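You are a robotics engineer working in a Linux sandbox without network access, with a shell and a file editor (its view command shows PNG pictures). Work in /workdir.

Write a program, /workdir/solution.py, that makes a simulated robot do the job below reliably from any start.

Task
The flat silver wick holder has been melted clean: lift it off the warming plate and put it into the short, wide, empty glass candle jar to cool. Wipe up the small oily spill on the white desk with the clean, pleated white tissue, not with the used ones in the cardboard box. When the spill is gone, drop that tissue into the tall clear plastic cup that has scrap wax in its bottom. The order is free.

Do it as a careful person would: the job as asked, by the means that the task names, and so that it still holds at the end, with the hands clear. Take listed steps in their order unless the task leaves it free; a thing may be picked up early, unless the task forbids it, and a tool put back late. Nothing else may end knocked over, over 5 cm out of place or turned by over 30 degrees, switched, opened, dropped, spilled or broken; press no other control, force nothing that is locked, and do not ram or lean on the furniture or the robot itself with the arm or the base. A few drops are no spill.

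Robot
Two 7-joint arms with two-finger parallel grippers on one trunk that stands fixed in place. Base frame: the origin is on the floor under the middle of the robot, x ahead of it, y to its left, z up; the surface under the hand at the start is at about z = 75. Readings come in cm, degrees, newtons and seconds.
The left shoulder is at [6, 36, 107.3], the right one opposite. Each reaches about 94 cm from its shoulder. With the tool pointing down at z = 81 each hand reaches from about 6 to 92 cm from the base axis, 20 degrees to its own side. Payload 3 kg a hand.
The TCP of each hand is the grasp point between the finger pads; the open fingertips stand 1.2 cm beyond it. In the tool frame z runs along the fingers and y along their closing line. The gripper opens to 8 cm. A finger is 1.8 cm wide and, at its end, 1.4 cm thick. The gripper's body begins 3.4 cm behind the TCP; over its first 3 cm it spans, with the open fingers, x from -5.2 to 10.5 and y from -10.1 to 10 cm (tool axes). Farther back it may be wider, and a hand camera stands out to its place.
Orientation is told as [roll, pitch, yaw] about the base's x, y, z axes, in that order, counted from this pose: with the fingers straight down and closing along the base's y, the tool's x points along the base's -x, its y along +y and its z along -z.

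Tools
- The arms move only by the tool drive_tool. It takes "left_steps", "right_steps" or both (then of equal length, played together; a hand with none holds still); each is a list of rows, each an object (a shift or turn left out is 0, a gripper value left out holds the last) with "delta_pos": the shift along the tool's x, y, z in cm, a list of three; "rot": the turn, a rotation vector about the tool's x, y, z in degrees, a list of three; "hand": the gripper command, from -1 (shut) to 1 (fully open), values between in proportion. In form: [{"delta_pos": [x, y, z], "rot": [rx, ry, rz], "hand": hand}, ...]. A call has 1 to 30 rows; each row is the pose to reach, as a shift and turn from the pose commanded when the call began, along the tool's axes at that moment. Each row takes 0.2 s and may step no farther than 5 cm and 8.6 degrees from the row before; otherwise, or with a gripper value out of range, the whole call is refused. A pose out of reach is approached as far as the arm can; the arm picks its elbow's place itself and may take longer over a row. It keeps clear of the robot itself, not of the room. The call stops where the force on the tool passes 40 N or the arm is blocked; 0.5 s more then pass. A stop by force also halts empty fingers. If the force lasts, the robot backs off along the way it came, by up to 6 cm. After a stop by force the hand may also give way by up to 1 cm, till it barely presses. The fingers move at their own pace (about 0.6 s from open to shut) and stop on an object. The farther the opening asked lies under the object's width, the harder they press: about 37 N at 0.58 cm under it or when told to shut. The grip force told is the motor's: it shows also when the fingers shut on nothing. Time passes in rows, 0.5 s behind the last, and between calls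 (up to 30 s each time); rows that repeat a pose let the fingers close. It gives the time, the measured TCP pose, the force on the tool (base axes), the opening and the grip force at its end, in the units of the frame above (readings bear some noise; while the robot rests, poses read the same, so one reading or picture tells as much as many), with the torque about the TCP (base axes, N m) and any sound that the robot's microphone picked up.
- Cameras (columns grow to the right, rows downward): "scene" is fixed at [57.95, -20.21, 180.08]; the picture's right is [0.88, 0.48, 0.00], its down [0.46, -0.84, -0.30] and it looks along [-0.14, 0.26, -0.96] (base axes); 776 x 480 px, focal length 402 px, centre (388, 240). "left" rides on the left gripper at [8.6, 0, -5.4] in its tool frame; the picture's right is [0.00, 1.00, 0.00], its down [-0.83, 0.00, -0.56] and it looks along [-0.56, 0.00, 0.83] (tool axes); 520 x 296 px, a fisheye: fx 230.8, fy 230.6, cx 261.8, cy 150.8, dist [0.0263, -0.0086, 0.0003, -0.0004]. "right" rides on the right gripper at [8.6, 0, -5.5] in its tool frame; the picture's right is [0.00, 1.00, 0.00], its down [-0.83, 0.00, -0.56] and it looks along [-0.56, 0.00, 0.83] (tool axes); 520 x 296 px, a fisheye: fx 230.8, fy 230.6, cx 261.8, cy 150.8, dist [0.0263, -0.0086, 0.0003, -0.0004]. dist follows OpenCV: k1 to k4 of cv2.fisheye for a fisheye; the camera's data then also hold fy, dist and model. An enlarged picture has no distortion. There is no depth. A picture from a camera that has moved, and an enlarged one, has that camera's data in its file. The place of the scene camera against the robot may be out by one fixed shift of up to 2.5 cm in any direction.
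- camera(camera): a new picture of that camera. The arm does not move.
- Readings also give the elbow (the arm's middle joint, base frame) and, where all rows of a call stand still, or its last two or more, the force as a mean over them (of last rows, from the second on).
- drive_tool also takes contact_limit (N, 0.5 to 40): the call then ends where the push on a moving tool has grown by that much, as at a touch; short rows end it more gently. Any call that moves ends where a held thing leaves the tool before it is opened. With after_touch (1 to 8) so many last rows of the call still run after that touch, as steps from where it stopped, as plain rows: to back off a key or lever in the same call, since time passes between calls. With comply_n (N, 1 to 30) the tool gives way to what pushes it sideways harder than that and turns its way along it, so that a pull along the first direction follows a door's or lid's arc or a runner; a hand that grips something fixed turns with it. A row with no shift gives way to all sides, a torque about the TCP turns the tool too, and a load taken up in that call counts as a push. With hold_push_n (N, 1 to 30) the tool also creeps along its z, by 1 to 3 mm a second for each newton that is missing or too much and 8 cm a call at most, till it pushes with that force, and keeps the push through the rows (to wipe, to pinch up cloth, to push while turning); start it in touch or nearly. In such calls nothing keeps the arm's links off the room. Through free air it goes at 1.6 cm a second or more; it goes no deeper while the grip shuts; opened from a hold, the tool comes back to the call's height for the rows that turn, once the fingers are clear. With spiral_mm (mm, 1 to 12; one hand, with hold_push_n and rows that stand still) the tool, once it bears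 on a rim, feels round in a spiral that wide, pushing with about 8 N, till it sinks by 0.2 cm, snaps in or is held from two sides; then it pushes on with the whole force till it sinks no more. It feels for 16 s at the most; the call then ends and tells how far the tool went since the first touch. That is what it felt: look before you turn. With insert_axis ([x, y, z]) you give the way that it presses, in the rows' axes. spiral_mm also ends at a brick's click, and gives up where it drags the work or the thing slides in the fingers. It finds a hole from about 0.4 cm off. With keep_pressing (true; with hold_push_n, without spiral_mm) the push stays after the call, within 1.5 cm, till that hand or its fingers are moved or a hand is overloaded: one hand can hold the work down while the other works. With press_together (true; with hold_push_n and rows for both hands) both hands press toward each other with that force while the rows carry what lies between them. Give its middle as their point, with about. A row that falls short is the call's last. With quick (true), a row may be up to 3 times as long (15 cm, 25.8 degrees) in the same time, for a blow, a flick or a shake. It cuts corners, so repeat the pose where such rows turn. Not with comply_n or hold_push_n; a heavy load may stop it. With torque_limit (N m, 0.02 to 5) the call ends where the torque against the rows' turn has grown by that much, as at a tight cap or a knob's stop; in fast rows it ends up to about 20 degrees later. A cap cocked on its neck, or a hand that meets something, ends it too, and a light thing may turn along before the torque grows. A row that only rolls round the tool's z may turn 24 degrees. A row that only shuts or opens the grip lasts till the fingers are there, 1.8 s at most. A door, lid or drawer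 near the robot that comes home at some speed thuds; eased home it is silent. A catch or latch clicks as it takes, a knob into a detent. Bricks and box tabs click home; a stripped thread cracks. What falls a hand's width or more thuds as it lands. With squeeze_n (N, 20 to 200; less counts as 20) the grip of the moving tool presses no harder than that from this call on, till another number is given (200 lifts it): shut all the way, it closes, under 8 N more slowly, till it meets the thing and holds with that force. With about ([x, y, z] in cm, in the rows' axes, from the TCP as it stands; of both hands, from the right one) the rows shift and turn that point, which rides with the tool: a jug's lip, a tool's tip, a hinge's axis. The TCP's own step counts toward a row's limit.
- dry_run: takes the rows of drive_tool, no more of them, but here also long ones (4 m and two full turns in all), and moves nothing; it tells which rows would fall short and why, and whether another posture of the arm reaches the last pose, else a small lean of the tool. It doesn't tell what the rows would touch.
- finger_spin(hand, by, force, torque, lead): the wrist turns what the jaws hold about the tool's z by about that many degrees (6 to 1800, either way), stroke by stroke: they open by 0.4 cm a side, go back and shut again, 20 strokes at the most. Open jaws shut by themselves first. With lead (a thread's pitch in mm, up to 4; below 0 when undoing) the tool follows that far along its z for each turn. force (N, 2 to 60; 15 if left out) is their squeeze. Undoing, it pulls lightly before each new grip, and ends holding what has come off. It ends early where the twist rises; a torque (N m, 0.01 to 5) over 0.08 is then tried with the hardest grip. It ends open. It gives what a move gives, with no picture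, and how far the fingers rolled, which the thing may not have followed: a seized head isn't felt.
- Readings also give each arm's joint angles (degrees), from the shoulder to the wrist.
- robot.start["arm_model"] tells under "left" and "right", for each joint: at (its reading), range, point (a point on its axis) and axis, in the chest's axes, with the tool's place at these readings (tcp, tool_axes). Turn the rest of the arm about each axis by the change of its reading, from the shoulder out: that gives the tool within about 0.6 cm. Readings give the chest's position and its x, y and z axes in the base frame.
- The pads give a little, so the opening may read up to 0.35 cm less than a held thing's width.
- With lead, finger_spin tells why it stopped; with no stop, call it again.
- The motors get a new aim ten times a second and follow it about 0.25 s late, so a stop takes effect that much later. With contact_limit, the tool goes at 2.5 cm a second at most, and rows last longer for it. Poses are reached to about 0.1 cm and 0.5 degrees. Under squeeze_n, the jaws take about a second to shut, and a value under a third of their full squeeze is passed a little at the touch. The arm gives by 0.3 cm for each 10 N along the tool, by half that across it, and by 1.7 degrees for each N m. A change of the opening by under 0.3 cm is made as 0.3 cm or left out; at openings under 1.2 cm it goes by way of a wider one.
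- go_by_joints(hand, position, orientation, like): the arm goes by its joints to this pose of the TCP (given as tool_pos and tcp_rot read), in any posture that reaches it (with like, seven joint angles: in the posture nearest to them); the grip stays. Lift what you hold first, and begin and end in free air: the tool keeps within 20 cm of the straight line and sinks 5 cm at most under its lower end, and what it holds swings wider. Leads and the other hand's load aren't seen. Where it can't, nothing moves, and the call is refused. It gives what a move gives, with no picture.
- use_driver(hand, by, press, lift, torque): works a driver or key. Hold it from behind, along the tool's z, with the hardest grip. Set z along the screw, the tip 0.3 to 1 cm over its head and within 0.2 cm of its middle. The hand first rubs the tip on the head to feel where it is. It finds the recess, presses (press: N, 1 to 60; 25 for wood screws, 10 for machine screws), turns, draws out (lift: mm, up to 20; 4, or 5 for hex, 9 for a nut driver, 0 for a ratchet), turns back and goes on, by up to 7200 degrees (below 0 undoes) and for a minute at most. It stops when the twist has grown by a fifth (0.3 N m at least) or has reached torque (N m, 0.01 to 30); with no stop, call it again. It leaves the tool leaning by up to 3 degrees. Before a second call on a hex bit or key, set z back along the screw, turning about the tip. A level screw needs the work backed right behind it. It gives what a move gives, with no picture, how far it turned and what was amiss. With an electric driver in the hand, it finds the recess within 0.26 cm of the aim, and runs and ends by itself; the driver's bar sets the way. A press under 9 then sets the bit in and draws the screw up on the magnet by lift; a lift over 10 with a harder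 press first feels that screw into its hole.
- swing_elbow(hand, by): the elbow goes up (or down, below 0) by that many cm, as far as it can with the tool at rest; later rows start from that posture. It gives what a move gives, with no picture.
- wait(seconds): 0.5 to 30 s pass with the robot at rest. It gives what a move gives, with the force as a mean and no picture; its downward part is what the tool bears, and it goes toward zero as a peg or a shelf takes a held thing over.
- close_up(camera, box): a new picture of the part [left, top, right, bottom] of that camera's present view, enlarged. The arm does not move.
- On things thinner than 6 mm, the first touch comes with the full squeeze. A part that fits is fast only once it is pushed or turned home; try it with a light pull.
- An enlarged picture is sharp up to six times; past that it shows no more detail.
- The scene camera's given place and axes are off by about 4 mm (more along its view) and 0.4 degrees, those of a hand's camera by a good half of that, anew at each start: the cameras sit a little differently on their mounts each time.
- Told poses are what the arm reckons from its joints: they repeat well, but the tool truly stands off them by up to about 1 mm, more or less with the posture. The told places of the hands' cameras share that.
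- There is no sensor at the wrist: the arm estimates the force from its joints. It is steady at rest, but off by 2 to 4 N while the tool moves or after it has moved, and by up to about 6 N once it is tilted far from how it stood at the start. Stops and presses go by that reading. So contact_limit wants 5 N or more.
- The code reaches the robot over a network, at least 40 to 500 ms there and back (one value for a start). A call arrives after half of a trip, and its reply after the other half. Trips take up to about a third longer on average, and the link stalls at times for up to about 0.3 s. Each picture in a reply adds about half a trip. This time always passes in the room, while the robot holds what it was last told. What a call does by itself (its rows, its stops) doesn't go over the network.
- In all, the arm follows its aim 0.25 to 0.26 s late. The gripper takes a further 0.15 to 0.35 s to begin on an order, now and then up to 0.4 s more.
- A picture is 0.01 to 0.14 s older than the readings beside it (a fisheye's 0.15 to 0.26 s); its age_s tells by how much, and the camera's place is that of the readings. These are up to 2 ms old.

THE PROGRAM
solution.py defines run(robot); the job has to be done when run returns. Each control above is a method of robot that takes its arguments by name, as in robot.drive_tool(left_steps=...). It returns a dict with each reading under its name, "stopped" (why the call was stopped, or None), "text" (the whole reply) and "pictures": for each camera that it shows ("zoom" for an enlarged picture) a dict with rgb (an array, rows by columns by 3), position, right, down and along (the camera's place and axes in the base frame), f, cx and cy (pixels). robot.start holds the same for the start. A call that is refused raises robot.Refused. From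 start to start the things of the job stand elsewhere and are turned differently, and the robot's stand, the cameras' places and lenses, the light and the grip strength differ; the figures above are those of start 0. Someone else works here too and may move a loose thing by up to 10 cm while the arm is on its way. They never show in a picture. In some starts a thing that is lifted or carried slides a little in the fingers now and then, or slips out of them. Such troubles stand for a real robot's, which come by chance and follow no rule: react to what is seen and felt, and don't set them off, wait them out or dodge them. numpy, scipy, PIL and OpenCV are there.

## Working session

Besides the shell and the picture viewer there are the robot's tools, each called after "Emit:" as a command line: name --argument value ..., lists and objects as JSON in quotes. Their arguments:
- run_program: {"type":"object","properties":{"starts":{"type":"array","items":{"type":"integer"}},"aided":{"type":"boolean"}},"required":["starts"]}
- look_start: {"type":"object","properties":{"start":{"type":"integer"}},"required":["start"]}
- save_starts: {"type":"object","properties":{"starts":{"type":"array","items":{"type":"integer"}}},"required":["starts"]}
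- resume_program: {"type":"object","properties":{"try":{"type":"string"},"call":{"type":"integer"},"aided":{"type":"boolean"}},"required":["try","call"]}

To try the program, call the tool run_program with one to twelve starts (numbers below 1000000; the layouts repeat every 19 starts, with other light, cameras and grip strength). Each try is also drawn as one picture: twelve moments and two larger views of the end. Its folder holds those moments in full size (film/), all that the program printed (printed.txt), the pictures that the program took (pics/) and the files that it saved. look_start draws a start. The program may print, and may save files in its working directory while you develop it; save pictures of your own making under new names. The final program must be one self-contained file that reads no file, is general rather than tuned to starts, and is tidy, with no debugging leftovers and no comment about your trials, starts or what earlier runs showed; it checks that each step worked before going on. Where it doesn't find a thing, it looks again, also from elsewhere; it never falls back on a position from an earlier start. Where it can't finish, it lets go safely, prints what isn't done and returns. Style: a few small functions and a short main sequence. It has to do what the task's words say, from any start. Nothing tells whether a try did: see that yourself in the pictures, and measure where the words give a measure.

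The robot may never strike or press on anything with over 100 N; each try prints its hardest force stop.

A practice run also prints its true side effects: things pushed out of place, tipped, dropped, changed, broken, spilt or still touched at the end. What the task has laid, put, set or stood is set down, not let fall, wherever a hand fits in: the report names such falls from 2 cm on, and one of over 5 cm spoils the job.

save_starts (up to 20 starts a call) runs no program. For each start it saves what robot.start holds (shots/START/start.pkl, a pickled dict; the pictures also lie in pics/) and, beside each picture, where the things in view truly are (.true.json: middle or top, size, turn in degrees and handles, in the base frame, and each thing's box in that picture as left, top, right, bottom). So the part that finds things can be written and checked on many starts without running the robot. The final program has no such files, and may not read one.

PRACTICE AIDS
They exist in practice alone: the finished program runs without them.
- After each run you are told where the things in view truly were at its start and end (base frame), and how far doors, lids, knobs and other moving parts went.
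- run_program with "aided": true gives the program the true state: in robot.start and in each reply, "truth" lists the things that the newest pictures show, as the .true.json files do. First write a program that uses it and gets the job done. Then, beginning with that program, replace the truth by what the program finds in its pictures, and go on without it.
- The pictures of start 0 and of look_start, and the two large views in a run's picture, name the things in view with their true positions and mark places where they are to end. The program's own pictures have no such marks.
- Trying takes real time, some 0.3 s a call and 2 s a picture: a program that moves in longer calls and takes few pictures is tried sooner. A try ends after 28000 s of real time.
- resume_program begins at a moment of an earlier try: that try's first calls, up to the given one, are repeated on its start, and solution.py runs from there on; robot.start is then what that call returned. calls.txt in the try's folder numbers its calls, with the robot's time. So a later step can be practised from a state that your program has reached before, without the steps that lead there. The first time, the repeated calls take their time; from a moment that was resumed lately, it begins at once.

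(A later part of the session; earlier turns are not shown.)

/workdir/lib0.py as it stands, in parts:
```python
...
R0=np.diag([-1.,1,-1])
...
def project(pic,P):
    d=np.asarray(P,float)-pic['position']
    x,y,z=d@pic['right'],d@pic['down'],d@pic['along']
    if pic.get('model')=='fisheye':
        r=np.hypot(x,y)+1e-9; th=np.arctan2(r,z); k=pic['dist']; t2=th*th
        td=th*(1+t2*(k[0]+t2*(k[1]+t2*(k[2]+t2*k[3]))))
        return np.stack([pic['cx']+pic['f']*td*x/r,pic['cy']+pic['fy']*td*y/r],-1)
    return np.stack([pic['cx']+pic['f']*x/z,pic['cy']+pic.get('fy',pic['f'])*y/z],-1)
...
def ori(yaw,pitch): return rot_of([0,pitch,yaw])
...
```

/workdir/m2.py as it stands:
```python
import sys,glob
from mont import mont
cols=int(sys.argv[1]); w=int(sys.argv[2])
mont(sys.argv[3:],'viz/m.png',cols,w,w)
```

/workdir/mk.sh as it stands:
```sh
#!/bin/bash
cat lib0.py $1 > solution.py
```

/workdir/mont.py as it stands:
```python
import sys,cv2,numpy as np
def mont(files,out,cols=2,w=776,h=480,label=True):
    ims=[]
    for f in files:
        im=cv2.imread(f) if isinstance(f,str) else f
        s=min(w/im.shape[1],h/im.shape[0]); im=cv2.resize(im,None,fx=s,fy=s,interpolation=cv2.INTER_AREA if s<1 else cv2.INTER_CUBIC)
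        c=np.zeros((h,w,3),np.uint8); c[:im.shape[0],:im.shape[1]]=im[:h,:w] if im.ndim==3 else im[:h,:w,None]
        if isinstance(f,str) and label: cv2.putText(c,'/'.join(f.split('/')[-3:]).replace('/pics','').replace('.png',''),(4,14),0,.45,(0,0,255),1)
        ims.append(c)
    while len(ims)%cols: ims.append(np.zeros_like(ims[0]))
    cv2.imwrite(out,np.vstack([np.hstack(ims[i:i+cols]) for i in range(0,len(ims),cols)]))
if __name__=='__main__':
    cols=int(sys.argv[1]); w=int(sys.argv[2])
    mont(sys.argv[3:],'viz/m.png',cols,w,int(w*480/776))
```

Emit:
run_program --starts '[30,31,32,33,34,35,36,37]' --aided true

```text
start 30: the program ran to its end; ended at 60 s after 51 calls; force stops 0; side effects: none; picture: runs/010_start30/film.png
truly, at the start (base frame, cm): waxy wick holder middle [71.0, 15.7, 86.6], turned -58.0 degrees; empty candle jar middle [36.1, -0.3, 79.4], turned 53.0 degrees; tissue middle [63.9, -12.7, 75.5], its own corners [[56.7, -11.7, 75.0], [62.5, -19.8, 75.2], [71.1, -13.8, 75.4], [65.1, -5.5, 75.0]], 85% lying open; plastic cup middle [88.5, -28.3, 82.5], turned -123.0 degrees; front box flap middle [92.1, 3.1, 97.4], turned to 181.1 degrees (shut 0.0, open 200.0); warming plate middle [69.1, 20.1, 80.6], turned -82.0 degrees; warming plate dial middle [60.2, 17.5, 79.5], turned to 0.0 degrees (shut 0.0, open 210.0); warming plate switch middle [71.8, 5.6, 80.6], turned to -0.0 degrees (shut 0.0, open 24.0); used tissue middle [97.8, 2.9, 95.9], its own corners [[95.9, 3.3, 98.5], [96.5, 1.3, 97.9], [101.2, -0.5, 94.3], [97.9, 7.5, 95.4]], 90% lying open; left box flap middle [104.4, 19.0, 98.8], turned to 158.1 degrees (shut 0.0, open 200.0); pressed bale of shredded paper middle [100.7, 8.8, 90.4], turned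 -88.0 degrees
truly, at the end (base frame, cm): waxy wick holder middle [71.0, 15.7, 86.6], turned -58.0 degrees; empty candle jar middle [36.1, -0.3, 79.4], turned 53.0 degrees; tissue middle [63.9, -12.7, 75.5], its own corners [[56.7, -11.7, 75.0], [62.5, -19.8, 75.2], [71.1, -13.8, 75.4], [65.1, -5.5, 75.0]], 85% lying open; plastic cup middle [88.5, -28.3, 82.5], turned -123.0 degrees; right box flap middle [105.5, -10.8, 100.2], turned to 136.1 degrees (shut 0.0, open 200.0); front box flap middle [92.1, 3.1, 97.4], turned to 181.1 degrees (shut 0.0, open 200.0); used tissue middle [97.8, 2.9, 95.9], its own corners [[95.9, 3.3, 98.5], [96.5, 1.3, 97.9], [101.2, -0.5, 94.3], [97.9, 7.5, 95.4]], 90% lying open; soft wad of shredded paper middle [101.3, -2.1, 89.8]; dye bottle cap middle [106.4, -26.0, 81.1], turned -125.0 degrees; dye bottle cap middle [106.4, -21.1, 81.1], turned -54.0 degrees; silicone stirrer middle [108.0, -22.6, 82.4], turned -116.0 degrees; dye bottle cap middle [107.1, -29.2, 81.1], turned -96.0 degrees; dye bottle middle [106.4, -26.0, 78.6], turned -125.0 degrees; dye bottle cap middle [109.6, -26.0, 81.1], turned -90.0 degrees; dye bottle middle [106.4, -21.1, 78.6], turned -54.0 degrees; dye bottle cap middle [110.0, -29.1, 81.1], turned -90.0 degrees
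truly, parts that move: front box flap turns from 0 (shut) to 200 (open) degrees: 181.1 at the start, 181.1 to 181.1 on the way, 181.1 at the end; warming plate dial turns from 0 (shut) to 210 (open) degrees: 0 at the start, 0 to 0 on the way, 0 at the end; warming plate switch turns from 0 (shut) to 24 (open) degrees: -0 at the start, -0 to -0 on the way, -0 at the end; left box flap turns from 0 (shut) to 200 (open) degrees: 158.1 at the start, 158.1 to 158.1 on the way, 158.1 at the end; heat gun switch turns from 0 (shut) to 24 (open) degrees: -0 at the start, -0 to -0 on the way, -0 at the end; right box flap turns from 0 (shut) to 200 (open) degrees: 136.1 at the start, 136.1 to 136.1 on the way, 136.1 at the end; tare key slides from 0 (shut) to 2 (open) mm: -0 at the start, -0 to -0 on the way, -0 at the end
left to [74.77 15.7  98.  ] 0 25 at [74.15 16.75 99.98] [0.1, 22.6, -0.2] F [0.2, 0.2, 0.9] w 8.01 q [ 13  64   2  26   4 112  15] t 19.9 None
right to [ 86.58 -29.   105.62] 20 5 at [ 79.43 -26.58 106.06] [0.2, 10.0, 16.1] F [0.4, -0.2, -0.2] w 8.01 q [  6  59   6  26  -6 105  -8] t 58.5 None

start 31: the program ran to its end; ended at 63 s after 51 calls; force stops 0; side effects: none; picture: runs/010_start31/film.png
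truly, at the start (base frame, cm): waxy wick holder middle [68.7, 26.9, 86.6], turned 8.0 degrees; empty candle jar middle [38.3, -5.0, 79.4], turned -48.0 degrees; tissue middle [63.9, -12.7, 75.5], its own corners [[56.7, -11.7, 75.0], [62.5, -19.8, 75.2], [71.1, -13.8, 75.4], [65.1, -5.5, 75.0]], 85% lying open; plastic cup middle [88.7, -25.7, 82.5], turned -110.0 degrees; warming plate dial middle [60.2, 17.5, 79.5], turned to 0.0 degrees (shut 0.0, open 210.0); warming plate middle [69.1, 20.1, 80.6], turned -82.0 degrees
truly, at the end (base frame, cm): waxy wick holder middle [68.7, 26.9, 86.6], turned 8.0 degrees; empty candle jar middle [38.3, -5.0, 79.4], turned -48.0 degrees; tissue middle [63.9, -12.7, 75.5], its own corners [[56.7, -11.7, 75.0], [62.5, -19.8, 75.2], [71.1, -13.8, 75.4], [65.1, -5.5, 75.0]], 85% lying open; plastic cup middle [88.7, -25.7, 82.5], turned -110.0 degrees; right box flap middle [105.5, -10.9, 100.2], turned to 136.1 degrees (shut 0.0, open 200.0); front box flap middle [92.1, 3.1, 97.4], turned to 181.1 degrees (shut 0.0, open 200.0); used tissue middle [97.8, 2.9, 95.9], its own corners [[95.9, 3.3, 98.5], [96.5, 1.3, 97.9], [101.2, -0.5, 94.3], [97.9, 7.4, 95.4]], 90% lying open; soft wad of shredded paper middle [101.3, -2.1, 89.8]; dye bottle cap middle [106.4, -26.0, 81.1], turned -125.0 degrees; dye bottle cap middle [106.4, -21.1, 81.1], turned -54.0 degrees; silicone stirrer middle [108.0, -22.6, 82.4], turned -116.0 degrees; dye bottle cap middle [107.1, -29.2, 81.1], turned -96.0 degrees; dye bottle middle [106.4, -26.0, 78.6], turned -125.0 degrees; dye bottle middle [106.4, -21.1, 78.6], turned -54.0 degrees; dye bottle cap middle [109.6, -26.0, 81.1], turned -90.0 degrees; dye bottle cap middle [109.4, -19.6,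 81.1], turned -78.0 degrees
truly, parts that move: warming plate dial turns from 0 (shut) to 210 (open) degrees: 0 at the start, 0 to 0 on the way, 0 at the end; warming plate switch turns from 0 (shut) to 24 (open) degrees: -0 at the start, -0 to -0 on the way, -0 at the end; front box flap turns from 0 (shut) to 200 (open) degrees: 181.1 at the start, 181.1 to 181.1 on the way, 181.1 at the end; heat gun switch turns from 0 (shut) to 24 (open) degrees: -0 at the start, -0 to -0 on the way, -0 at the end; left box flap turns from 0 (shut) to 200 (open) degrees: 158.1 at the start, 158.1 to 158.1 on the way, 158.1 at the end; tare key slides from 0 (shut) to 2 (open) mm: -0 at the start, -0 to -0 on the way, -0 at the end; right box flap turns from 0 (shut) to 200 (open) degrees: 136.1 at the start, 136.1 to 136.1 on the way, 136.1 at the end
right to [ 86.78 -26.4  105.62] 20 5 at [ 78.83 -24.27 106.03] [0.4, 10.5, 15.7] F [-2.3, -0.8, 3.0] w 8.0 q [  7  58   7  28  -6 104  -5] t 61.1 None

start 32: the program ran to its end; ended at 71 s after 51 calls; force stops 0; side effects: none; picture: runs/010_start32/film.png
truly, at the start (base frame, cm): waxy wick holder middle [69.4, 15.1, 86.6], turned 155.0 degrees; empty candle jar middle [42.1, 2.5, 79.4], turned 55.0 degrees; tissue middle [63.9, -12.7, 75.5], its own corners [[56.7, -11.7, 75.0], [62.5, -19.8, 75.2], [71.1, -13.8, 75.4], [65.1, -5.5, 75.0]], 85% lying open; plastic cup middle [80.8, -24.9, 82.5], turned -16.0 degrees; warming plate dial middle [60.2, 17.5, 79.5], turned to 0.0 degrees (shut 0.0, open 210.0); warming plate middle [69.1, 20.1, 80.6], turned -82.0 degrees; warming plate switch middle [71.8, 5.6, 80.6], turned to -0.0 degrees (shut 0.0, open 24.0)
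truly, at the end (base frame, cm): waxy wick holder middle [69.4, 15.1, 86.6], turned 155.0 degrees; empty candle jar middle [42.1, 2.5, 79.4], turned 55.0 degrees; tissue middle [63.9, -12.7, 75.5], its own corners [[56.7, -11.7, 75.0], [62.5, -19.8, 75.2], [71.1, -13.8, 75.4], [65.1, -5.5, 75.0]], 85% lying open; plastic cup middle [80.8, -24.9, 82.5], turned -16.0 degrees; right box flap middle [105.5, -10.8, 100.2], turned to 136.1 degrees (shut 0.0, open 200.0); front box flap middle [92.1, 3.1, 97.4], turned to 181.1 degrees (shut 0.0, open 200.0); used tissue middle [97.8, 2.9, 95.9], its own corners [[95.9, 3.3, 98.5], [96.5, 1.3, 97.9], [101.2, -0.5, 94.3], [97.9, 7.5, 95.4]], 90% lying open; soft wad of shredded paper middle [101.3, -2.1, 89.8]; dye bottle cap middle [106.4, -26.0, 81.1], turned -125.0 degrees; dye bottle cap middle [106.4, -21.1, 81.1], turned -54.0 degrees; silicone stirrer middle [108.0, -22.6, 82.4], turned -116.0 degrees; dye bottle cap middle [107.1, -29.2, 81.1], turned -96.0 degrees; dye bottle middle [106.4, -26.0, 78.6], turned -125.0 degrees; dye bottle cap middle [109.6, -26.0, 81.1], turned -90.0 degrees; dye bottle middle [106.4, -21.1, 78.6], turned -54.0 degrees; dye bottle cap middle [109.4, -19.6, 81.1], turned -78.0 degrees
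truly, parts that move: warming plate dial turns from 0 (shut) to 210 (open) degrees: 0 at the start, 0 to 0 on the way, 0 at the end; warming plate switch turns from 0 (shut) to 24 (open) degrees: -0 at the start, -0 to -0 on the way, -0 at the end; front box flap turns from 0 (shut) to 200 (open) degrees: 181.1 at the start, 181.1 to 181.1 on the way, 181.1 at the end; heat gun switch turns from 0 (shut) to 24 (open) degrees: -0 at the start, -0 to -0 on the way, -0 at the end; left box flap turns from 0 (shut) to 200 (open) degrees: 158.1 at the start, 158.1 to 158.1 on the way, 158.1 at the end; tare key slides from 0 (shut) to 2 (open) mm: -0 at the start, -0 to -0 on the way, -0 at the end; right box flap turns from 0 (shut) to 200 (open) degrees: 136.1 at the start, 136.1 to 136.1 on the way, 136.1 at the end

start 33: the program ran to its end; ended at 60 s after 51 calls; force stops 0; side effects: none; picture: runs/010_start33/film.png
truly, at the start (base frame, cm): waxy wick holder middle [67.8, 23.2, 86.6], turned -167.0 degrees; empty candle jar middle [49.1, 30.0, 79.4], turned 28.0 degrees; tissue middle [63.9, -12.7, 75.5], its own corners [[56.7, -11.7, 75.0], [62.5, -19.8, 75.2], [71.1, -13.8, 75.4], [65.1, -5.5, 75.0]], 85% lying open; plastic cup middle [77.3, -16.9, 82.5], turned -178.0 degrees; warming plate middle [69.1, 20.1, 80.6], turned -82.0 degrees; warming plate dial middle [60.2, 17.5, 79.5], turned to 0.0 degrees (shut 0.0, open 210.0); front box flap middle [92.1, 3.1, 97.4], turned to 181.1 degrees (shut 0.0, open 200.0); left box flap middle [104.4, 19.0, 98.8], turned to 158.1 degrees (shut 0.0, open 200.0)
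truly, at the end (base frame, cm): waxy wick holder middle [67.8, 23.2, 86.6], turned -167.0 degrees; empty candle jar middle [49.1, 30.0, 79.4], turned 28.0 degrees; tissue middle [63.9, -12.7, 75.5], its own corners [[56.7, -11.7, 75.0], [62.5, -19.8, 75.2], [71.1, -13.8, 75.4], [65.1, -5.5, 75.0]], 85% lying open; plastic cup middle [77.3, -16.9, 82.5], turned -178.0 degrees; front box flap middle [92.1, 3.1, 97.4], turned to 181.1 degrees (shut 0.0, open 200.0); right box flap middle [105.5, -10.9, 100.2], turned to 136.1 degrees (shut 0.0, open 200.0); used tissue middle [97.8, 2.9, 95.9], its own corners [[95.9, 3.3, 98.5], [96.5, 1.3, 97.9], [101.2, -0.5, 94.3], [97.9, 7.4, 95.4]], 90% lying open; soft wad of shredded paper middle [101.3, -2.1, 89.8]; warming plate switch middle [71.8, 5.5, 80.6], turned to -0.0 degrees (shut 0.0, open 24.0); dye bottle cap middle [106.4, -21.1, 81.1], turned -54.0 degrees; pressed bale of shredded paper middle [100.7, 8.8, 90.4], turned -88.0 degrees; pressed bale of shredded paper middle [109.2, -1.7, 90.9], turned -88.0 degrees; silicone stirrer middle [108.0, -22.6, 82.4], turned -116.0 degrees; used tissue middle [105.3, 7.9, 95.1], its own corners [[100.4, 9.9, 95.0], [99.8, 3.0, 93.8], [113.0, 5.7, 95.0], [110.1, 14.8, 95.2]], 100% lying open; dye bottle middle [106.4, -21.1, 78.6], turned -54.0 degrees; dye bottle cap middle [109.4, -19.6, 81.1], turned -78.0 degrees
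truly, parts that move: warming plate dial turns from 0 (shut) to 210 (open) degrees: 0 at the start, 0 to 0 on the way, 0 at the end; front box flap turns from 0 (shut) to 200 (open) degrees: 181.1 at the start, 181.1 to 181.1 on the way, 181.1 at the end; left box flap turns from 0 (shut) to 200 (open) degrees: 158.1 at the start, 158.1 to 158.1 on the way, 158.1 at the end; warming plate switch turns from 0 (shut) to 24 (open) degrees: -0 at the start, -0 to -0 on the way, -0 at the end; heat gun switch turns from 0 (shut) to 24 (open) degrees: -0 at the start, -0 to -0 on the way, -0 at the end; right box flap turns from 0 (shut) to 200 (open) degrees: 136.1 at the start, 136.1 to 136.1 on the way, 136.1 at the end; tare key slides from 0 (shut) to 2 (open) mm: -0 at the start, -0 to -0 on the way, -0 at the end

start 34: the program ran to its end; ended at 56 s after 51 calls; force stops 0; side effects: none; picture: runs/010_start34/film.png
truly, at the start (base frame, cm): waxy wick holder middle [62.3, 17.9, 86.6], turned 71.0 degrees; empty candle jar middle [41.6, 24.4, 79.4], turned -45.0 degrees; tissue middle [58.9, -12.7, 75.5], its own corners [[51.7, -11.7, 75.0], [57.5, -19.8, 75.2], [66.1, -13.8, 75.4], [60.1, -5.5, 75.0]], 85% lying open; plastic cup middle [78.1, -20.8, 82.5], turned 107.0 degrees; front box flap middle [87.1, 3.1, 97.4], turned to 181.1 degrees (shut 0.0, open 200.0); warming plate middle [64.1, 20.1, 80.6], turned -82.0 degrees; left box flap middle [99.4, 19.0, 98.8], turned to 158.1 degrees (shut 0.0, open 200.0); used tissue middle [92.8, 2.9, 95.9], its own corners [[90.9, 3.3, 98.5], [91.5, 1.3, 97.9], [96.2, -0.5, 94.3], [92.9, 7.5, 95.4]], 90% lying open; warming plate dial middle [55.2, 17.5, 79.5], turned to 0.0 degrees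 (shut 0.0, open 210.0); pressed bale of shredded paper middle [95.7, 8.8, 90.4], turned -88.0 degrees; used tissue middle [100.3, 7.9, 95.1], its own corners [[95.4, 9.9, 95.0], [94.8, 3.0, 93.8], [108.0, 5.8, 95.0], [105.1, 14.8, 95.2]], 100% lying open
truly, at the end (base frame, cm): waxy wick holder middle [62.3, 17.9, 86.6], turned 71.0 degrees; empty candle jar middle [41.6, 24.4, 79.4], turned -45.0 degrees; tissue middle [58.9, -12.7, 75.5], its own corners [[51.7, -11.7, 75.0], [57.5, -19.8, 75.2], [66.1, -13.8, 75.4], [60.1, -5.5, 75.0]], 85% lying open; plastic cup middle [78.1, -20.8, 82.5], turned 107.0 degrees; right box flap middle [100.5, -10.8, 100.2], turned to 136.1 degrees (shut 0.0, open 200.0); front box flap middle [87.1, 3.1, 97.4], turned to 181.1 degrees (shut 0.0, open 200.0); used tissue middle [92.8, 2.9, 95.9], its own corners [[90.9, 3.3, 98.5], [91.5, 1.3, 97.9], [96.2, -0.5, 94.3], [92.9, 7.5, 95.4]], 90% lying open; soft wad of shredded paper middle [96.3, -2.1, 89.8]; dye bottle cap middle [101.4, -21.1, 81.1], turned -54.0 degrees; dye bottle cap middle [101.4, -26.0, 81.1], turned -125.0 degrees; silicone stirrer middle [103.0, -22.6, 82.4], turned -116.0 degrees; dye bottle cap middle [102.1, -29.2, 81.1], turned -96.0 degrees; dye bottle cap middle [104.4, -19.6, 81.1], turned -78.0 degrees; pressed bale of shredded paper middle [104.2, -1.6, 90.9], turned -88.0 degrees; dye bottle middle [101.4, -21.1, 78.6], turned -54.0 degrees; dye bottle cap middle [104.6, -26.0, 81.1], turned -90.0 degrees
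truly, parts that move: front box flap turns from 0 (shut) to 200 (open) degrees: 181.1 at the start, 181.1 to 181.1 on the way, 181.1 at the end; left box flap turns from 0 (shut) to 200 (open) degrees: 158.1 at the start, 158.1 to 158.1 on the way, 158.1 at the end; warming plate dial turns from 0 (shut) to 210 (open) degrees: 0 at the start, 0 to 0 on the way, 0 at the end; heat gun switch turns from 0 (shut) to 24 (open) degrees: -0 at the start, -0 to -0 on the way, -0 at the end; warming plate switch turns from 0 (shut) to 24 (open) degrees: -0 at the start, -0 to -0 on the way, -0 at the end; tare key slides from 0 (shut) to 2 (open) mm: -0 at the start, -0 to -0 on the way, -0 at the end; right box flap turns from 0 (shut) to 200 (open) degrees: 136.1 at the start, 136.1 to 136.1 on the way, 136.1 at the end

start 35: the program ran to its end; ended at 58 s after 51 calls; force stops 0; side effects: none; picture: runs/010_start35/film.png
truly, at the start (base frame, cm): waxy wick holder middle [64.9, 15.2, 86.6], turned -149.0 degrees; empty candle jar middle [46.3, 14.5, 79.4], turned -81.0 degrees; tissue middle [58.9, -12.7, 75.5], its own corners [[51.7, -11.7, 75.0], [57.5, -19.8, 75.2], [66.1, -13.8, 75.4], [60.1, -5.5, 75.0]], 85% lying open; plastic cup middle [78.8, -29.2, 82.5], turned 150.0 degrees; warming plate dial middle [55.2, 17.5, 79.5], turned to 0.0 degrees (shut 0.0, open 210.0); warming plate middle [64.1, 20.1, 80.6], turned -82.0 degrees
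truly, at the end (base frame, cm): waxy wick holder middle [64.9, 15.2, 86.6], turned -149.0 degrees; empty candle jar middle [46.3, 14.5, 79.4], turned -81.0 degrees; tissue middle [58.9, -12.7, 75.5], its own corners [[51.7, -11.7, 75.0], [57.5, -19.8, 75.2], [66.1, -13.8, 75.4], [60.1, -5.5, 75.0]], 85% lying open; plastic cup middle [78.8, -29.2, 82.5], turned 150.0 degrees; right box flap middle [100.5, -10.9, 100.2], turned to 136.1 degrees (shut 0.0, open 200.0); dye bottle cap middle [101.4, -26.0, 81.1], turned -125.0 degrees; dye bottle cap middle [102.1, -29.2, 81.1], turned -96.0 degrees; silicone stirrer middle [103.0, -22.6, 82.4], turned -116.0 degrees; dye bottle cap middle [101.4, -21.1, 81.1], turned -54.0 degrees; front box flap middle [87.1, 3.1, 97.4], turned to 181.1 degrees (shut 0.0, open 200.0); dye bottle cap middle [104.6, -26.0, 81.1], turned -90.0 degrees; dye bottle cap middle [105.0, -29.1, 81.1], turned -90.0 degrees; dye bottle middle [101.4, -26.0, 78.6], turned -125.0 degrees; soft wad of shredded paper middle [96.3, -2.1, 89.8]; dye bottle middle [102.1, -29.2, 78.6], turned -96.0 degrees; dye bottle middle [101.4, -21.1, 78.6], turned -54.0 degrees
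truly, parts that move: warming plate dial turns from 0 (shut) to 210 (open) degrees: 0 at the start, 0 to 0 on the way, 0 at the end; front box flap turns from 0 (shut) to 200 (open) degrees: 181.1 at the start, 181.1 to 181.1 on the way, 181.1 at the end; heat gun switch turns from 0 (shut) to 24 (open) degrees: -0 at the start, -0 to -0 on the way, -0 at the end; left box flap turns from 0 (shut) to 200 (open) degrees: 158.1 at the start, 158.1 to 158.1 on the way, 158.1 at the end; warming plate switch turns from 0 (shut) to 24 (open) degrees: -0 at the start, -0 to -0 on the way, -0 at the end; tare key slides from 0 (shut) to 2 (open) mm: -0 at the start, -0 to -0 on the way, -0 at the end; right box flap turns from 0 (shut) to 200 (open) degrees: 136.1 at the start, 136.1 to 136.1 on the way, 136.1 at the end

start 36: the program ran to its end; ended at 70 s after 51 calls; force stops 0; side effects: none; picture: runs/010_start36/film.png
truly, at the start (base frame, cm): waxy wick holder middle [69.8, 23.3, 86.6], turned -122.0 degrees; empty candle jar middle [37.6, 2.3, 79.4], turned 99.0 degrees; tissue middle [63.9, -12.7, 75.5], its own corners [[56.7, -11.7, 75.0], [62.5, -19.8, 75.2], [71.1, -13.8, 75.4], [65.1, -5.5, 75.0]], 85% lying open; plastic cup middle [77.1, -10.4, 82.5], turned 142.0 degrees; warming plate middle [69.1, 20.1, 80.6], turned -82.0 degrees; warming plate dial middle [60.2, 17.5, 79.5], turned to 0.0 degrees (shut 0.0, open 210.0); warming plate switch middle [71.8, 5.6, 80.6], turned to -0.0 degrees (shut 0.0, open 24.0); front box flap middle [92.1, 3.1, 97.4], turned to 181.1 degrees (shut 0.0, open 200.0); used tissue middle [97.8, 2.9, 95.9], its own corners [[95.9, 3.3, 98.5], [96.5, 1.3, 97.9], [101.2, -0.5, 94.3],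 [97.9, 7.5, 95.4]], 90% lying open; left box flap middle [104.4, 19.0, 98.8], turned to 158.1 degrees (shut 0.0, open 200.0)
truly, at the end (base frame, cm): waxy wick holder middle [69.8, 23.3, 86.6], turned -122.0 degrees; empty candle jar middle [37.6, 2.3, 79.4], turned 99.0 degrees; tissue middle [63.9, -12.7, 75.5], its own corners [[56.7, -11.7, 75.0], [62.5, -19.8, 75.2], [71.1, -13.8, 75.4], [65.1, -5.5, 75.0]], 85% lying open; plastic cup middle [77.1, -10.4, 82.5], turned 142.0 degrees; front box flap middle [92.1, 3.1, 97.4], turned to 181.1 degrees (shut 0.0, open 200.0); used tissue middle [97.8, 2.9, 95.9], its own corners [[95.9, 3.3, 98.5], [96.5, 1.3, 97.9], [101.2, -0.5, 94.3], [97.9, 7.5, 95.4]], 90% lying open; warming plate switch middle [71.8, 5.6, 80.6], turned to -0.0 degrees (shut 0.0, open 24.0); right box flap middle [105.5, -10.8, 100.2], turned to 136.1 degrees (shut 0.0, open 200.0); soft wad of shredded paper middle [101.3, -2.1, 89.8]; pressed bale of shredded paper middle [100.7, 8.8, 90.4], turned -88.0 degrees; used tissue middle [105.3, 7.9, 95.1], its own corners [[100.4, 9.9, 95.0], [99.8, 3.0, 93.8], [113.0, 5.8, 95.0], [110.1, 14.8, 95.2]], 100% lying open; pressed bale of shredded paper middle [109.2, -1.6, 90.9], turned -88.0 degrees; cardboard box middle [105.0, 3.6, 86.0], turned -88.0 degrees; dye bottle cap middle [106.4, -21.1, 81.1], turned -54.0 degrees; warming plate middle [69.1, 20.1, 80.6], turned -82.0 degrees; back box flap middle [113.4, 3.9, 101.8], turned to 89.0 degrees (shut 0.0, open 200.0)
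truly, parts that move: warming plate dial turns from 0 (shut) to 210 (open) degrees: 0 at the start, 0 to 0 on the way, 0 at the end; warming plate switch turns from 0 (shut) to 24 (open) degrees: -0 at the start, -0 to -0 on the way, -0 at the end; front box flap turns from 0 (shut) to 200 (open) degrees: 181.1 at the start, 181.1 to 181.1 on the way, 181.1 at the end; left box flap turns from 0 (shut) to 200 (open) degrees: 158.1 at the start, 158.1 to 158.1 on the way, 158.1 at the end; heat gun switch turns from 0 (shut) to 24 (open) degrees: -0 at the start, -0 to -0 on the way, -0 at the end; tare key slides from 0 (shut) to 2 (open) mm: -0 at the start, -0 to -0 on the way, -0 at the end; right box flap turns from 0 (shut) to 200 (open) degrees: 136.1 at the start, 136.1 to 136.1 on the way, 136.1 at the end; back box flap turns from 0 (shut) to 200 (open) degrees: 89 at the start, 89 to 89 on the way, 89 at the end

start 37: the program ran to its end; ended at 52 s after 51 calls; force stops 0; side effects: none; picture: runs/010_start37/film.png
truly, at the start (base frame, cm): waxy wick holder middle [66.8, 17.7, 86.6], turned -80.0 degrees; empty candle jar middle [45.9, 27.3, 79.4], turned 45.0 degrees; tissue middle [58.9, -12.7, 75.5], its own corners [[51.7, -11.7, 75.0], [57.5, -19.8, 75.2], [66.1, -13.8, 75.4], [60.1, -5.5, 75.0]], 85% lying open; plastic cup middle [71.8, -17.4, 82.5], turned -26.0 degrees; warming plate dial middle [55.2, 17.5, 79.5], turned to 0.0 degrees (shut 0.0, open 210.0); warming plate middle [64.1, 20.1, 80.6], turned -82.0 degrees; front box flap middle [87.1, 3.1, 97.4], turned to 181.1 degrees (shut 0.0, open 200.0)
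truly, at the end (base frame, cm): waxy wick holder middle [66.8, 17.7, 86.6], turned -80.0 degrees; empty candle jar middle [45.9, 27.3, 79.4], turned 45.0 degrees; tissue middle [58.9, -12.7, 75.5], its own corners [[51.7, -11.7, 75.0], [57.5, -19.8, 75.2], [66.1, -13.8, 75.4], [60.1, -5.5, 75.0]], 85% lying open; plastic cup middle [71.8, -17.4, 82.5], turned -26.0 degrees; front box flap middle [87.1, 3.1, 97.4], turned to 181.1 degrees (shut 0.0, open 200.0); right box flap middle [100.5, -10.8, 100.2], turned to 136.1 degrees (shut 0.0, open 200.0); used tissue middle [92.8, 2.9, 95.9], its own corners [[90.9, 3.3, 98.5], [91.5, 1.3, 97.9], [96.2, -0.5, 94.3], [92.9, 7.5, 95.4]], 90% lying open; soft wad of shredded paper middle [96.3, -2.1, 89.8]; warming plate switch middle [66.8, 5.6, 80.6], turned to -0.0 degrees (shut 0.0, open 24.0); dye bottle cap middle [101.4, -21.1, 81.1], turned -54.0 degrees; heat gun switch middle [60.8, 54.1, 80.3], turned to -0.0 degrees (shut 0.0, open 24.0); pressed bale of shredded paper middle [95.7, 8.8, 90.4], turned -88.0 degrees; dye bottle cap middle [101.4, -26.0, 81.1], turned -125.0 degrees; silicone stirrer middle [103.0, -22.6, 82.4], turned -116.0 degrees; heat gun middle [60.0, 50.2, 77.4], turned -103.0 degrees; pressed bale of shredded paper middle [104.2, -1.6, 90.9], turned -88.0 degrees
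truly, parts that move: warming plate dial turns from 0 (shut) to 210 (open) degrees: 0 at the start, 0 to 0 on the way, 0 at the end; front box flap turns from 0 (shut) to 200 (open) degrees: 181.1 at the start, 181.1 to 181.1 on the way, 181.1 at the end; warming plate switch turns from 0 (shut) to 24 (open) degrees: -0 at the start, -0 to -0 on the way, -0 at the end; heat gun switch turns from 0 (shut) to 24 (open) degrees: -0 at the start, -0 to -0 on the way, -0 at the end; right box flap turns from 0 (shut) to 200 (open) degrees: 136.1 at the start, 136.1 to 136.1 on the way, 136.1 at the end; left box flap turns from 0 (shut) to 200 (open) degrees: 158.1 at the start, 158.1 to 158.1 on the way, 158.1 at the end; tare key slides from 0 (shut) to 2 (open) mm: -0 at the start, -0 to -0 on the way, -0 at the end
```

```bash
cd /workdir
cat > vis.py <<'EOF'
import numpy as np, cv2
from scipy.signal import fftconvolve
DESK=75.
def project(pic,P):
    d=np.asarray(P,float)-pic['position']
    x,y,z=d@pic['right'],d@pic['down'],d@pic['along']
    if pic.get('model')=='fisheye':
        r=np.hypot(x,y)+1e-9; th=np.arctan2(r,z)
        s=th*np.polyval([*pic['dist'][::-1],1],th*th)/r
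    else: s=1/np.maximum(z,1e-3)
    return np.stack([pic['cx']+pic['f']*x*s,pic['cy']+pic.get('fy',pic['f'])*y*s],-1)
def own_hand(pic):
    """mask of usable pixels"""
    H,W=pic['rgb'].shape[:2]; v,u=np.mgrid[:H,:W]
    x,y=(u-pic['cx'])/pic['f'],(v-pic['cy'])/pic['f']
    if pic.get('model')!='fisheye':
        r=np.hypot(x,y)+1e-9; k=np.arctan(r)/r; x,y=x*k,y*k
    ax=np.abs(x)
    finger=(y>.22)&(ax>.33)&(ax<.6+1.0*(y-.22))
    return (np.hypot(x,y)<1.08)&~finger&(y<.62-.2*ax)
class Grid:
    def __init__(s,centre,half,cell):
        half=np.broadcast_to(half,2)
        s.cell=cell; s.x,s.y=(np.arange(c-h,c+h+1e-6,cell) for c,h in zip(centre,half))
        s.xy=np.stack(np.meshgrid(s.x,s.y,indexing='ij'),-1)
    def view(s,pic,z):
        P=np.dstack([s.xy,np.full(s.xy.shape[:2],z)])
        uv=project(pic,P).astype(np.float32)-.5
        im=cv2.remap(pic['rgb'].astype(np.float32),uv,None,cv2.INTER_LINEAR,borderMode=cv2.BORDER_REPLICATE)
        if 'free' not in pic: pic['free']=own_hand(pic).astype(np.uint8)
        ok=cv2.remap(pic['free'],uv,None,cv2.INTER_NEAREST)
        return im,cv2.erode(ok,np.ones((5,5),np.uint8))>0
def edges(im,soft):
    g=cv2.GaussianBlur(np.log(im+20),(0,0),.8)
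    gx,gy=cv2.Sobel(g,-1,0,1)/8,cv2.Sobel(g,-1,1,0)/8
    e=((gx+1j*gy)**2).mean(-1)
    return e/(np.abs(e)+soft**2)
def field(grid,pics,z,soft):
    F=0;N=0
    for p in pics:
        im,ok=grid.view(p,z); F=F+edges(im,soft)*ok; N=N+ok
    return F/(N+.5)
def polyline(pts,step=.1):
    """points (complex) along a polyline with doubled normals"""
    pts=np.asarray(pts,complex); P=[];N=[]
    for a,b in zip(pts[:-1],pts[1:]):
        n=max(1,round(abs(b-a)/step)); P+=list(a+(b-a)*(np.arange(n)+.5)/n); N+=[-((b-a)/abs(b-a))**2]*n
    return np.array([P,N])
def ring(r,c=0): return polyline(c+r*np.exp(2j*np.pi*np.arange(41)/40))
def box(l,w): return polyline(np.array([l+1j*w,-l+1j*w,-l-1j*w,l-1j*w,l+1j*w])/2)
def kernel(shape,ang,cell):
    t=np.exp(1j*np.radians(ang)); p=shape[0]*t/cell; n=shape[1]*t*t
    R=int(np.abs(p).max())+2; K=np.zeros((2*R+1,)*2,complex)
    i,j=np.floor(p.real).astype(int),np.floor(p.imag).astype(int); a,b=p.real-i,p.imag-j
    for di,dj,w in ((0,0,(1-a)*(1-b)),(1,0,a*(1-b)),(0,1,(1-a)*b),(1,1,a*b)): np.add.at(K,(R+i+di,R+j+dj),n*w)
    return K/len(p)
def corr(F,K):
    f=lambda a,k: cv2.filter2D(a.astype(np.float32),-1,k.astype(np.float32),borderType=cv2.BORDER_CONSTANT)
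    return f(F.real,K.real)+f(F.imag,K.imag)
def match(grid,pics,parts,angles=(0,),soft=.01,full=False):
    Fs=[field(grid,pics,z,soft) for z,_,_ in parts]; S=[]
    for a in angles: S.append(sum(w*corr(F,kernel(sh,a,grid.cell)) for F,(_,sh,w) in zip(Fs,parts))/sum(p[2] for p in parts))
    S=np.array(S); k,i,j=np.unravel_index(S.argmax(),S.shape)
    if full: return grid.xy[i,j],angles[k],S[k,i,j],S.max(0)
    return grid.xy[i,j],angles[k],S[k,i,j]
EOF
cat > data.py <<'EOF'
import pickle,glob,numpy as np
def logs():
    for f in sorted(glob.glob('runs/0[01][089]_start*/log.pkl'),key=lambda f:int(f.split('start')[1].split('/')[0])):
        log=pickle.load(open(f,'rb')); yield f.split('start')[1].split('/')[0],log,log[-1][3]
def pics(log,tag,zoom=False): return [(z if zoom else p) for t,p,z,_ in log if t==tag]
EOF
cat > t1.py <<'EOF'
from vis import *; from data import *; from mont import mont
L=list(logs()); ims=[]
for n,log,T in L[3:4]:
    t=T['warming plate']; c=np.array(t['centre'][:2])
    g=Grid(c,(12,18),.05)
    for p in pics(log,'holder',True)[:1]:
        for z in (86.2,83.5): ims.append(g.view(p,z)[0][:,:,::-1].astype(np.uint8))
    p=pics(log,'survey')[2]; im=p['rgb'][:,:,::-1].copy(); im[~own_hand(p)]//=2; ims.append(im)
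    g=Grid((60,5),(38,48),.2); F=field(g,pics(log,'survey'),83.8,.01); ims.append((np.abs(F)*255).astype(np.uint8))
    print(t)
mont(ims,'viz/m.png',2,721,481)
EOF
python3 t1.py
```

```text
{'name': 'warming plate', 'centre': [64.1, 20.1, 80.6], 'size': [29.2, 16.2, 11.2], 'yaw': -82.0, 'tilt': 0, 'foot_top_z': [75.0, 86.2]}
```

View /workdir/viz/m.png

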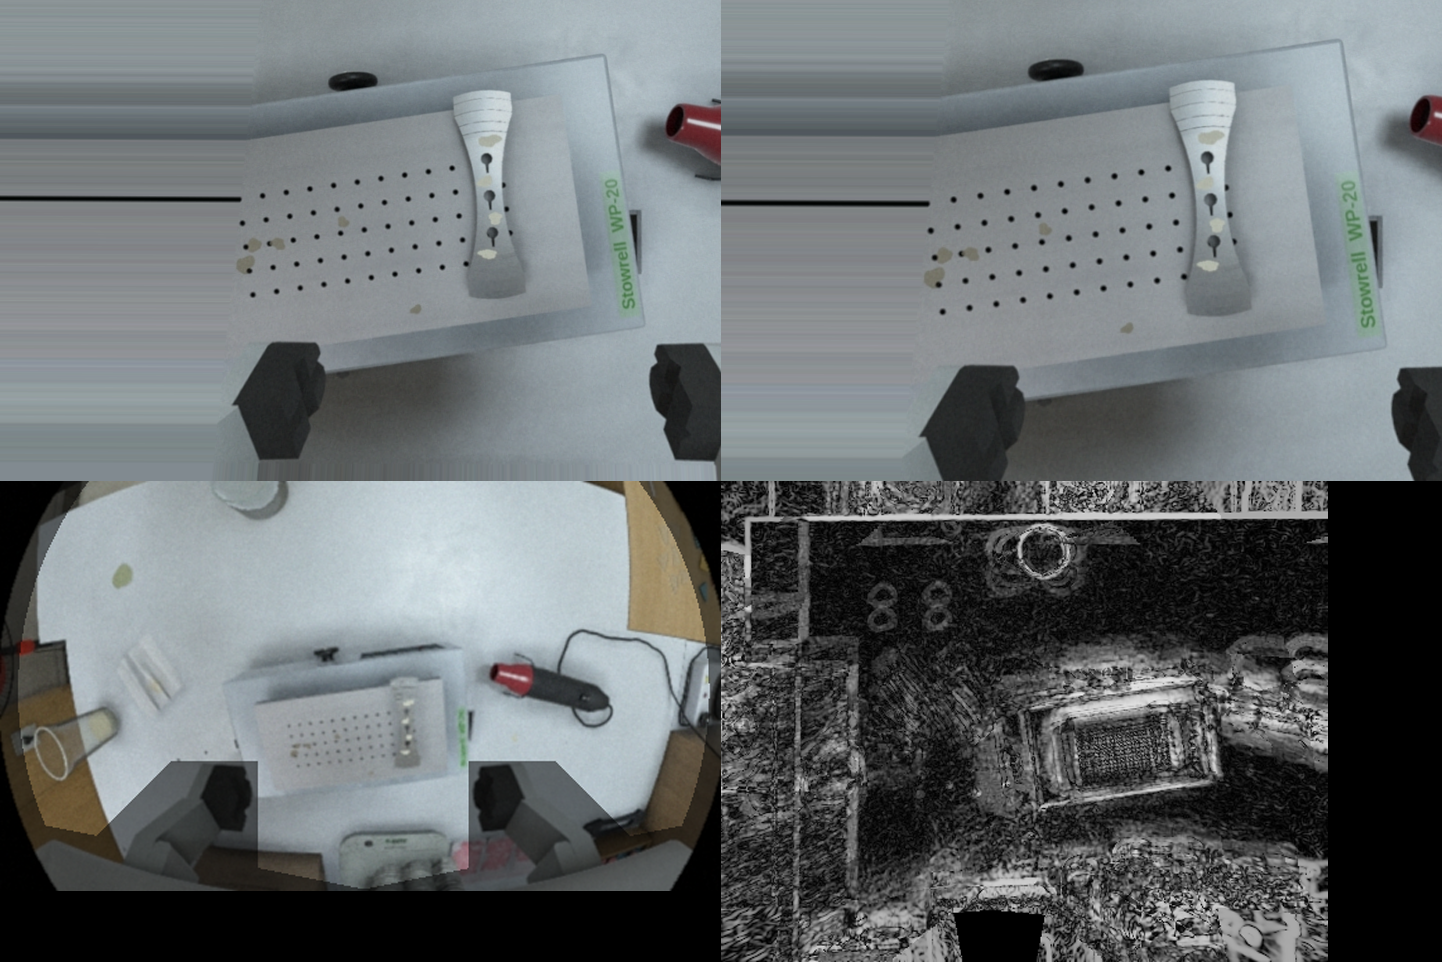

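```bash
cd /workdir; cat > t2.py <<'EOF'
from vis import *; from data import *
L=list(logs())
from scipy.ndimage import map_coordinates
def at(F,g,c,shape,ang):
    t=np.exp(1j*np.radians(ang)); p=shape[0]*t+c[0]+1j*c[1]; n=shape[1]*t*t
    ij=[(p.real-g.x[0])/g.cell,(p.imag-g.y[0])/g.cell]
    return (map_coordinates(F.real,ij,order=1)*n.real+map_coordinates(F.imag,ij,order=1)*n.imag).mean()
# plate edges
for z in (82.5,83,83.5,84,84.5,86.2):
    A={}
    for n,log,T in L[:8]:
        c=T['warming plate']['centre']; g=Grid(c[:2],(12,18),.15); F=field(g,pics(log,'survey')+pics(log,'holder'),z,.01)
        for side,(d,ln) in dict(front=(-1j,9),back=(1j,9),right=(1,4.5),left=(-1,4.5)).items():
            for o in np.arange(4,16,.1): A.setdefault(side,{}).setdefault(round(o,1),[]).append(at(F,g,c,polyline([d*o-1j*d*ln,d*o+1j*d*ln]),-82))
    s=''
    for side in A:
        o=np.array(list(A[side])); v=np.array([np.mean(x) for x in A[side].values()]); pk=[i for i in range(1,len(v)-1) if v[i]>v[i-1] and v[i]>=v[i+1] and v[i]>.4]
        s+=f' {side}:'+','.join(f'{o[i]}({v[i]:.2f})' for i in pk)
    print(z,s)
for name,tag,zs in (('empty candle jar','jar',(75,75.7,83.4,83.8,84.2)),('plastic cup','cup',(75,77,77.7,78.4,89.6,90,90.4))):
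  for z in zs:
    rs=np.arange(2,4.6,.1); V=[]
    for n,log,T in L:
        c=T[name]['centre']; g=Grid(c[:2],6,.12); F=field(g,pics(log,'survey')+pics(log,tag,True),z,.01)
        V.append([at(F,g,c,ring(r),0) for r in rs])
    V=np.mean(V,0); print(name,z,' '.join(f'{r:.1f}:{v:.2f}' for r,v in zip(rs,V) if v>V.max()*.85))
EOF
python3 t2.py
```

```text
82.5  front:6.2(0.64),7.9(0.63),9.7(0.43) back:8.2(0.54) right:14.2(0.46),14.4(0.46) left:14.4(0.42)
83  front:6.1(0.67),6.6(0.61),8.0(0.63),9.9(0.40) back:8.0(0.57) right:14.0(0.55),14.2(0.55) left:14.2(0.42)
83.5  front:6.0(0.68),6.8(0.65),8.4(0.56) back:7.8(0.58) right:14.3(0.43) left:14.1(0.45)
84  front:5.2(0.40),5.8(0.65),6.2(0.68),6.8(0.68),7.8(0.47),9.0(0.56) back:7.5(0.55) right: left:13.9(0.50)
84.5  front:5.8(0.60),6.2(0.64),6.7(0.69),8.3(0.46),9.2(0.53) back:7.2(0.51) right:11.0(0.40) left:13.7(0.52)
86.2  front:5.6(0.70),6.9(0.61),7.3(0.59),8.4(0.53),10.5(0.40) back:5.2(0.54) right:9.4(0.50),12.4(0.41) left:10.9(0.61)
empty candle jar 75 3.5:0.48 3.6:0.52 3.7:0.53 3.8:0.50 3.9:0.46
empty candle jar 75.7 3.4:0.42 3.5:0.45 3.6:0.48 3.7:0.49 3.8:0.48 3.9:0.45
empty candle jar 83.4 3.7:0.46 3.8:0.48 3.9:0.49 4.0:0.51 4.1:0.52 4.2:0.49
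empty candle jar 83.8 3.6:0.46 3.7:0.50 3.8:0.52 3.9:0.53 4.0:0.54 4.1:0.52 4.2:0.46
empty candle jar 84.2 3.6:0.46 3.7:0.50 3.8:0.52 3.9:0.52 4.0:0.50
plastic cup 75 2.8:0.35 2.9:0.37 3.0:0.37 3.1:0.36 3.2:0.35 3.3:0.34 3.4:0.34 3.5:0.34 3.6:0.34 3.7:0.35 3.8:0.35 3.9:0.35 4.0:0.34 4.1:0.33 4.2:0.32
plastic cup 77 3.0:0.35 3.1:0.38 3.2:0.40 3.3:0.40 3.4:0.39 3.5:0.37
plastic cup 77.7 3.0:0.39 3.1:0.41 3.2:0.41 3.3:0.40 3.4:0.37
plastic cup 78.4 2.9:0.25 3.0:0.26 3.1:0.27 3.2:0.28 3.3:0.29 3.4:0.29 3.5:0.28 3.6:0.27 3.7:0.25
plastic cup 89.6 3.9:0.45 4.0:0.48 4.1:0.51 4.2:0.52 4.3:0.53 4.4:0.50 4.5:0.47
plastic cup 90 3.9:0.50 4.0:0.55 4.1:0.57 4.2:0.57 4.3:0.56 4.4:0.52
plastic cup 90.4 3.9:0.48 4.0:0.52 4.1:0.53 4.2:0.52 4.3:0.48
```

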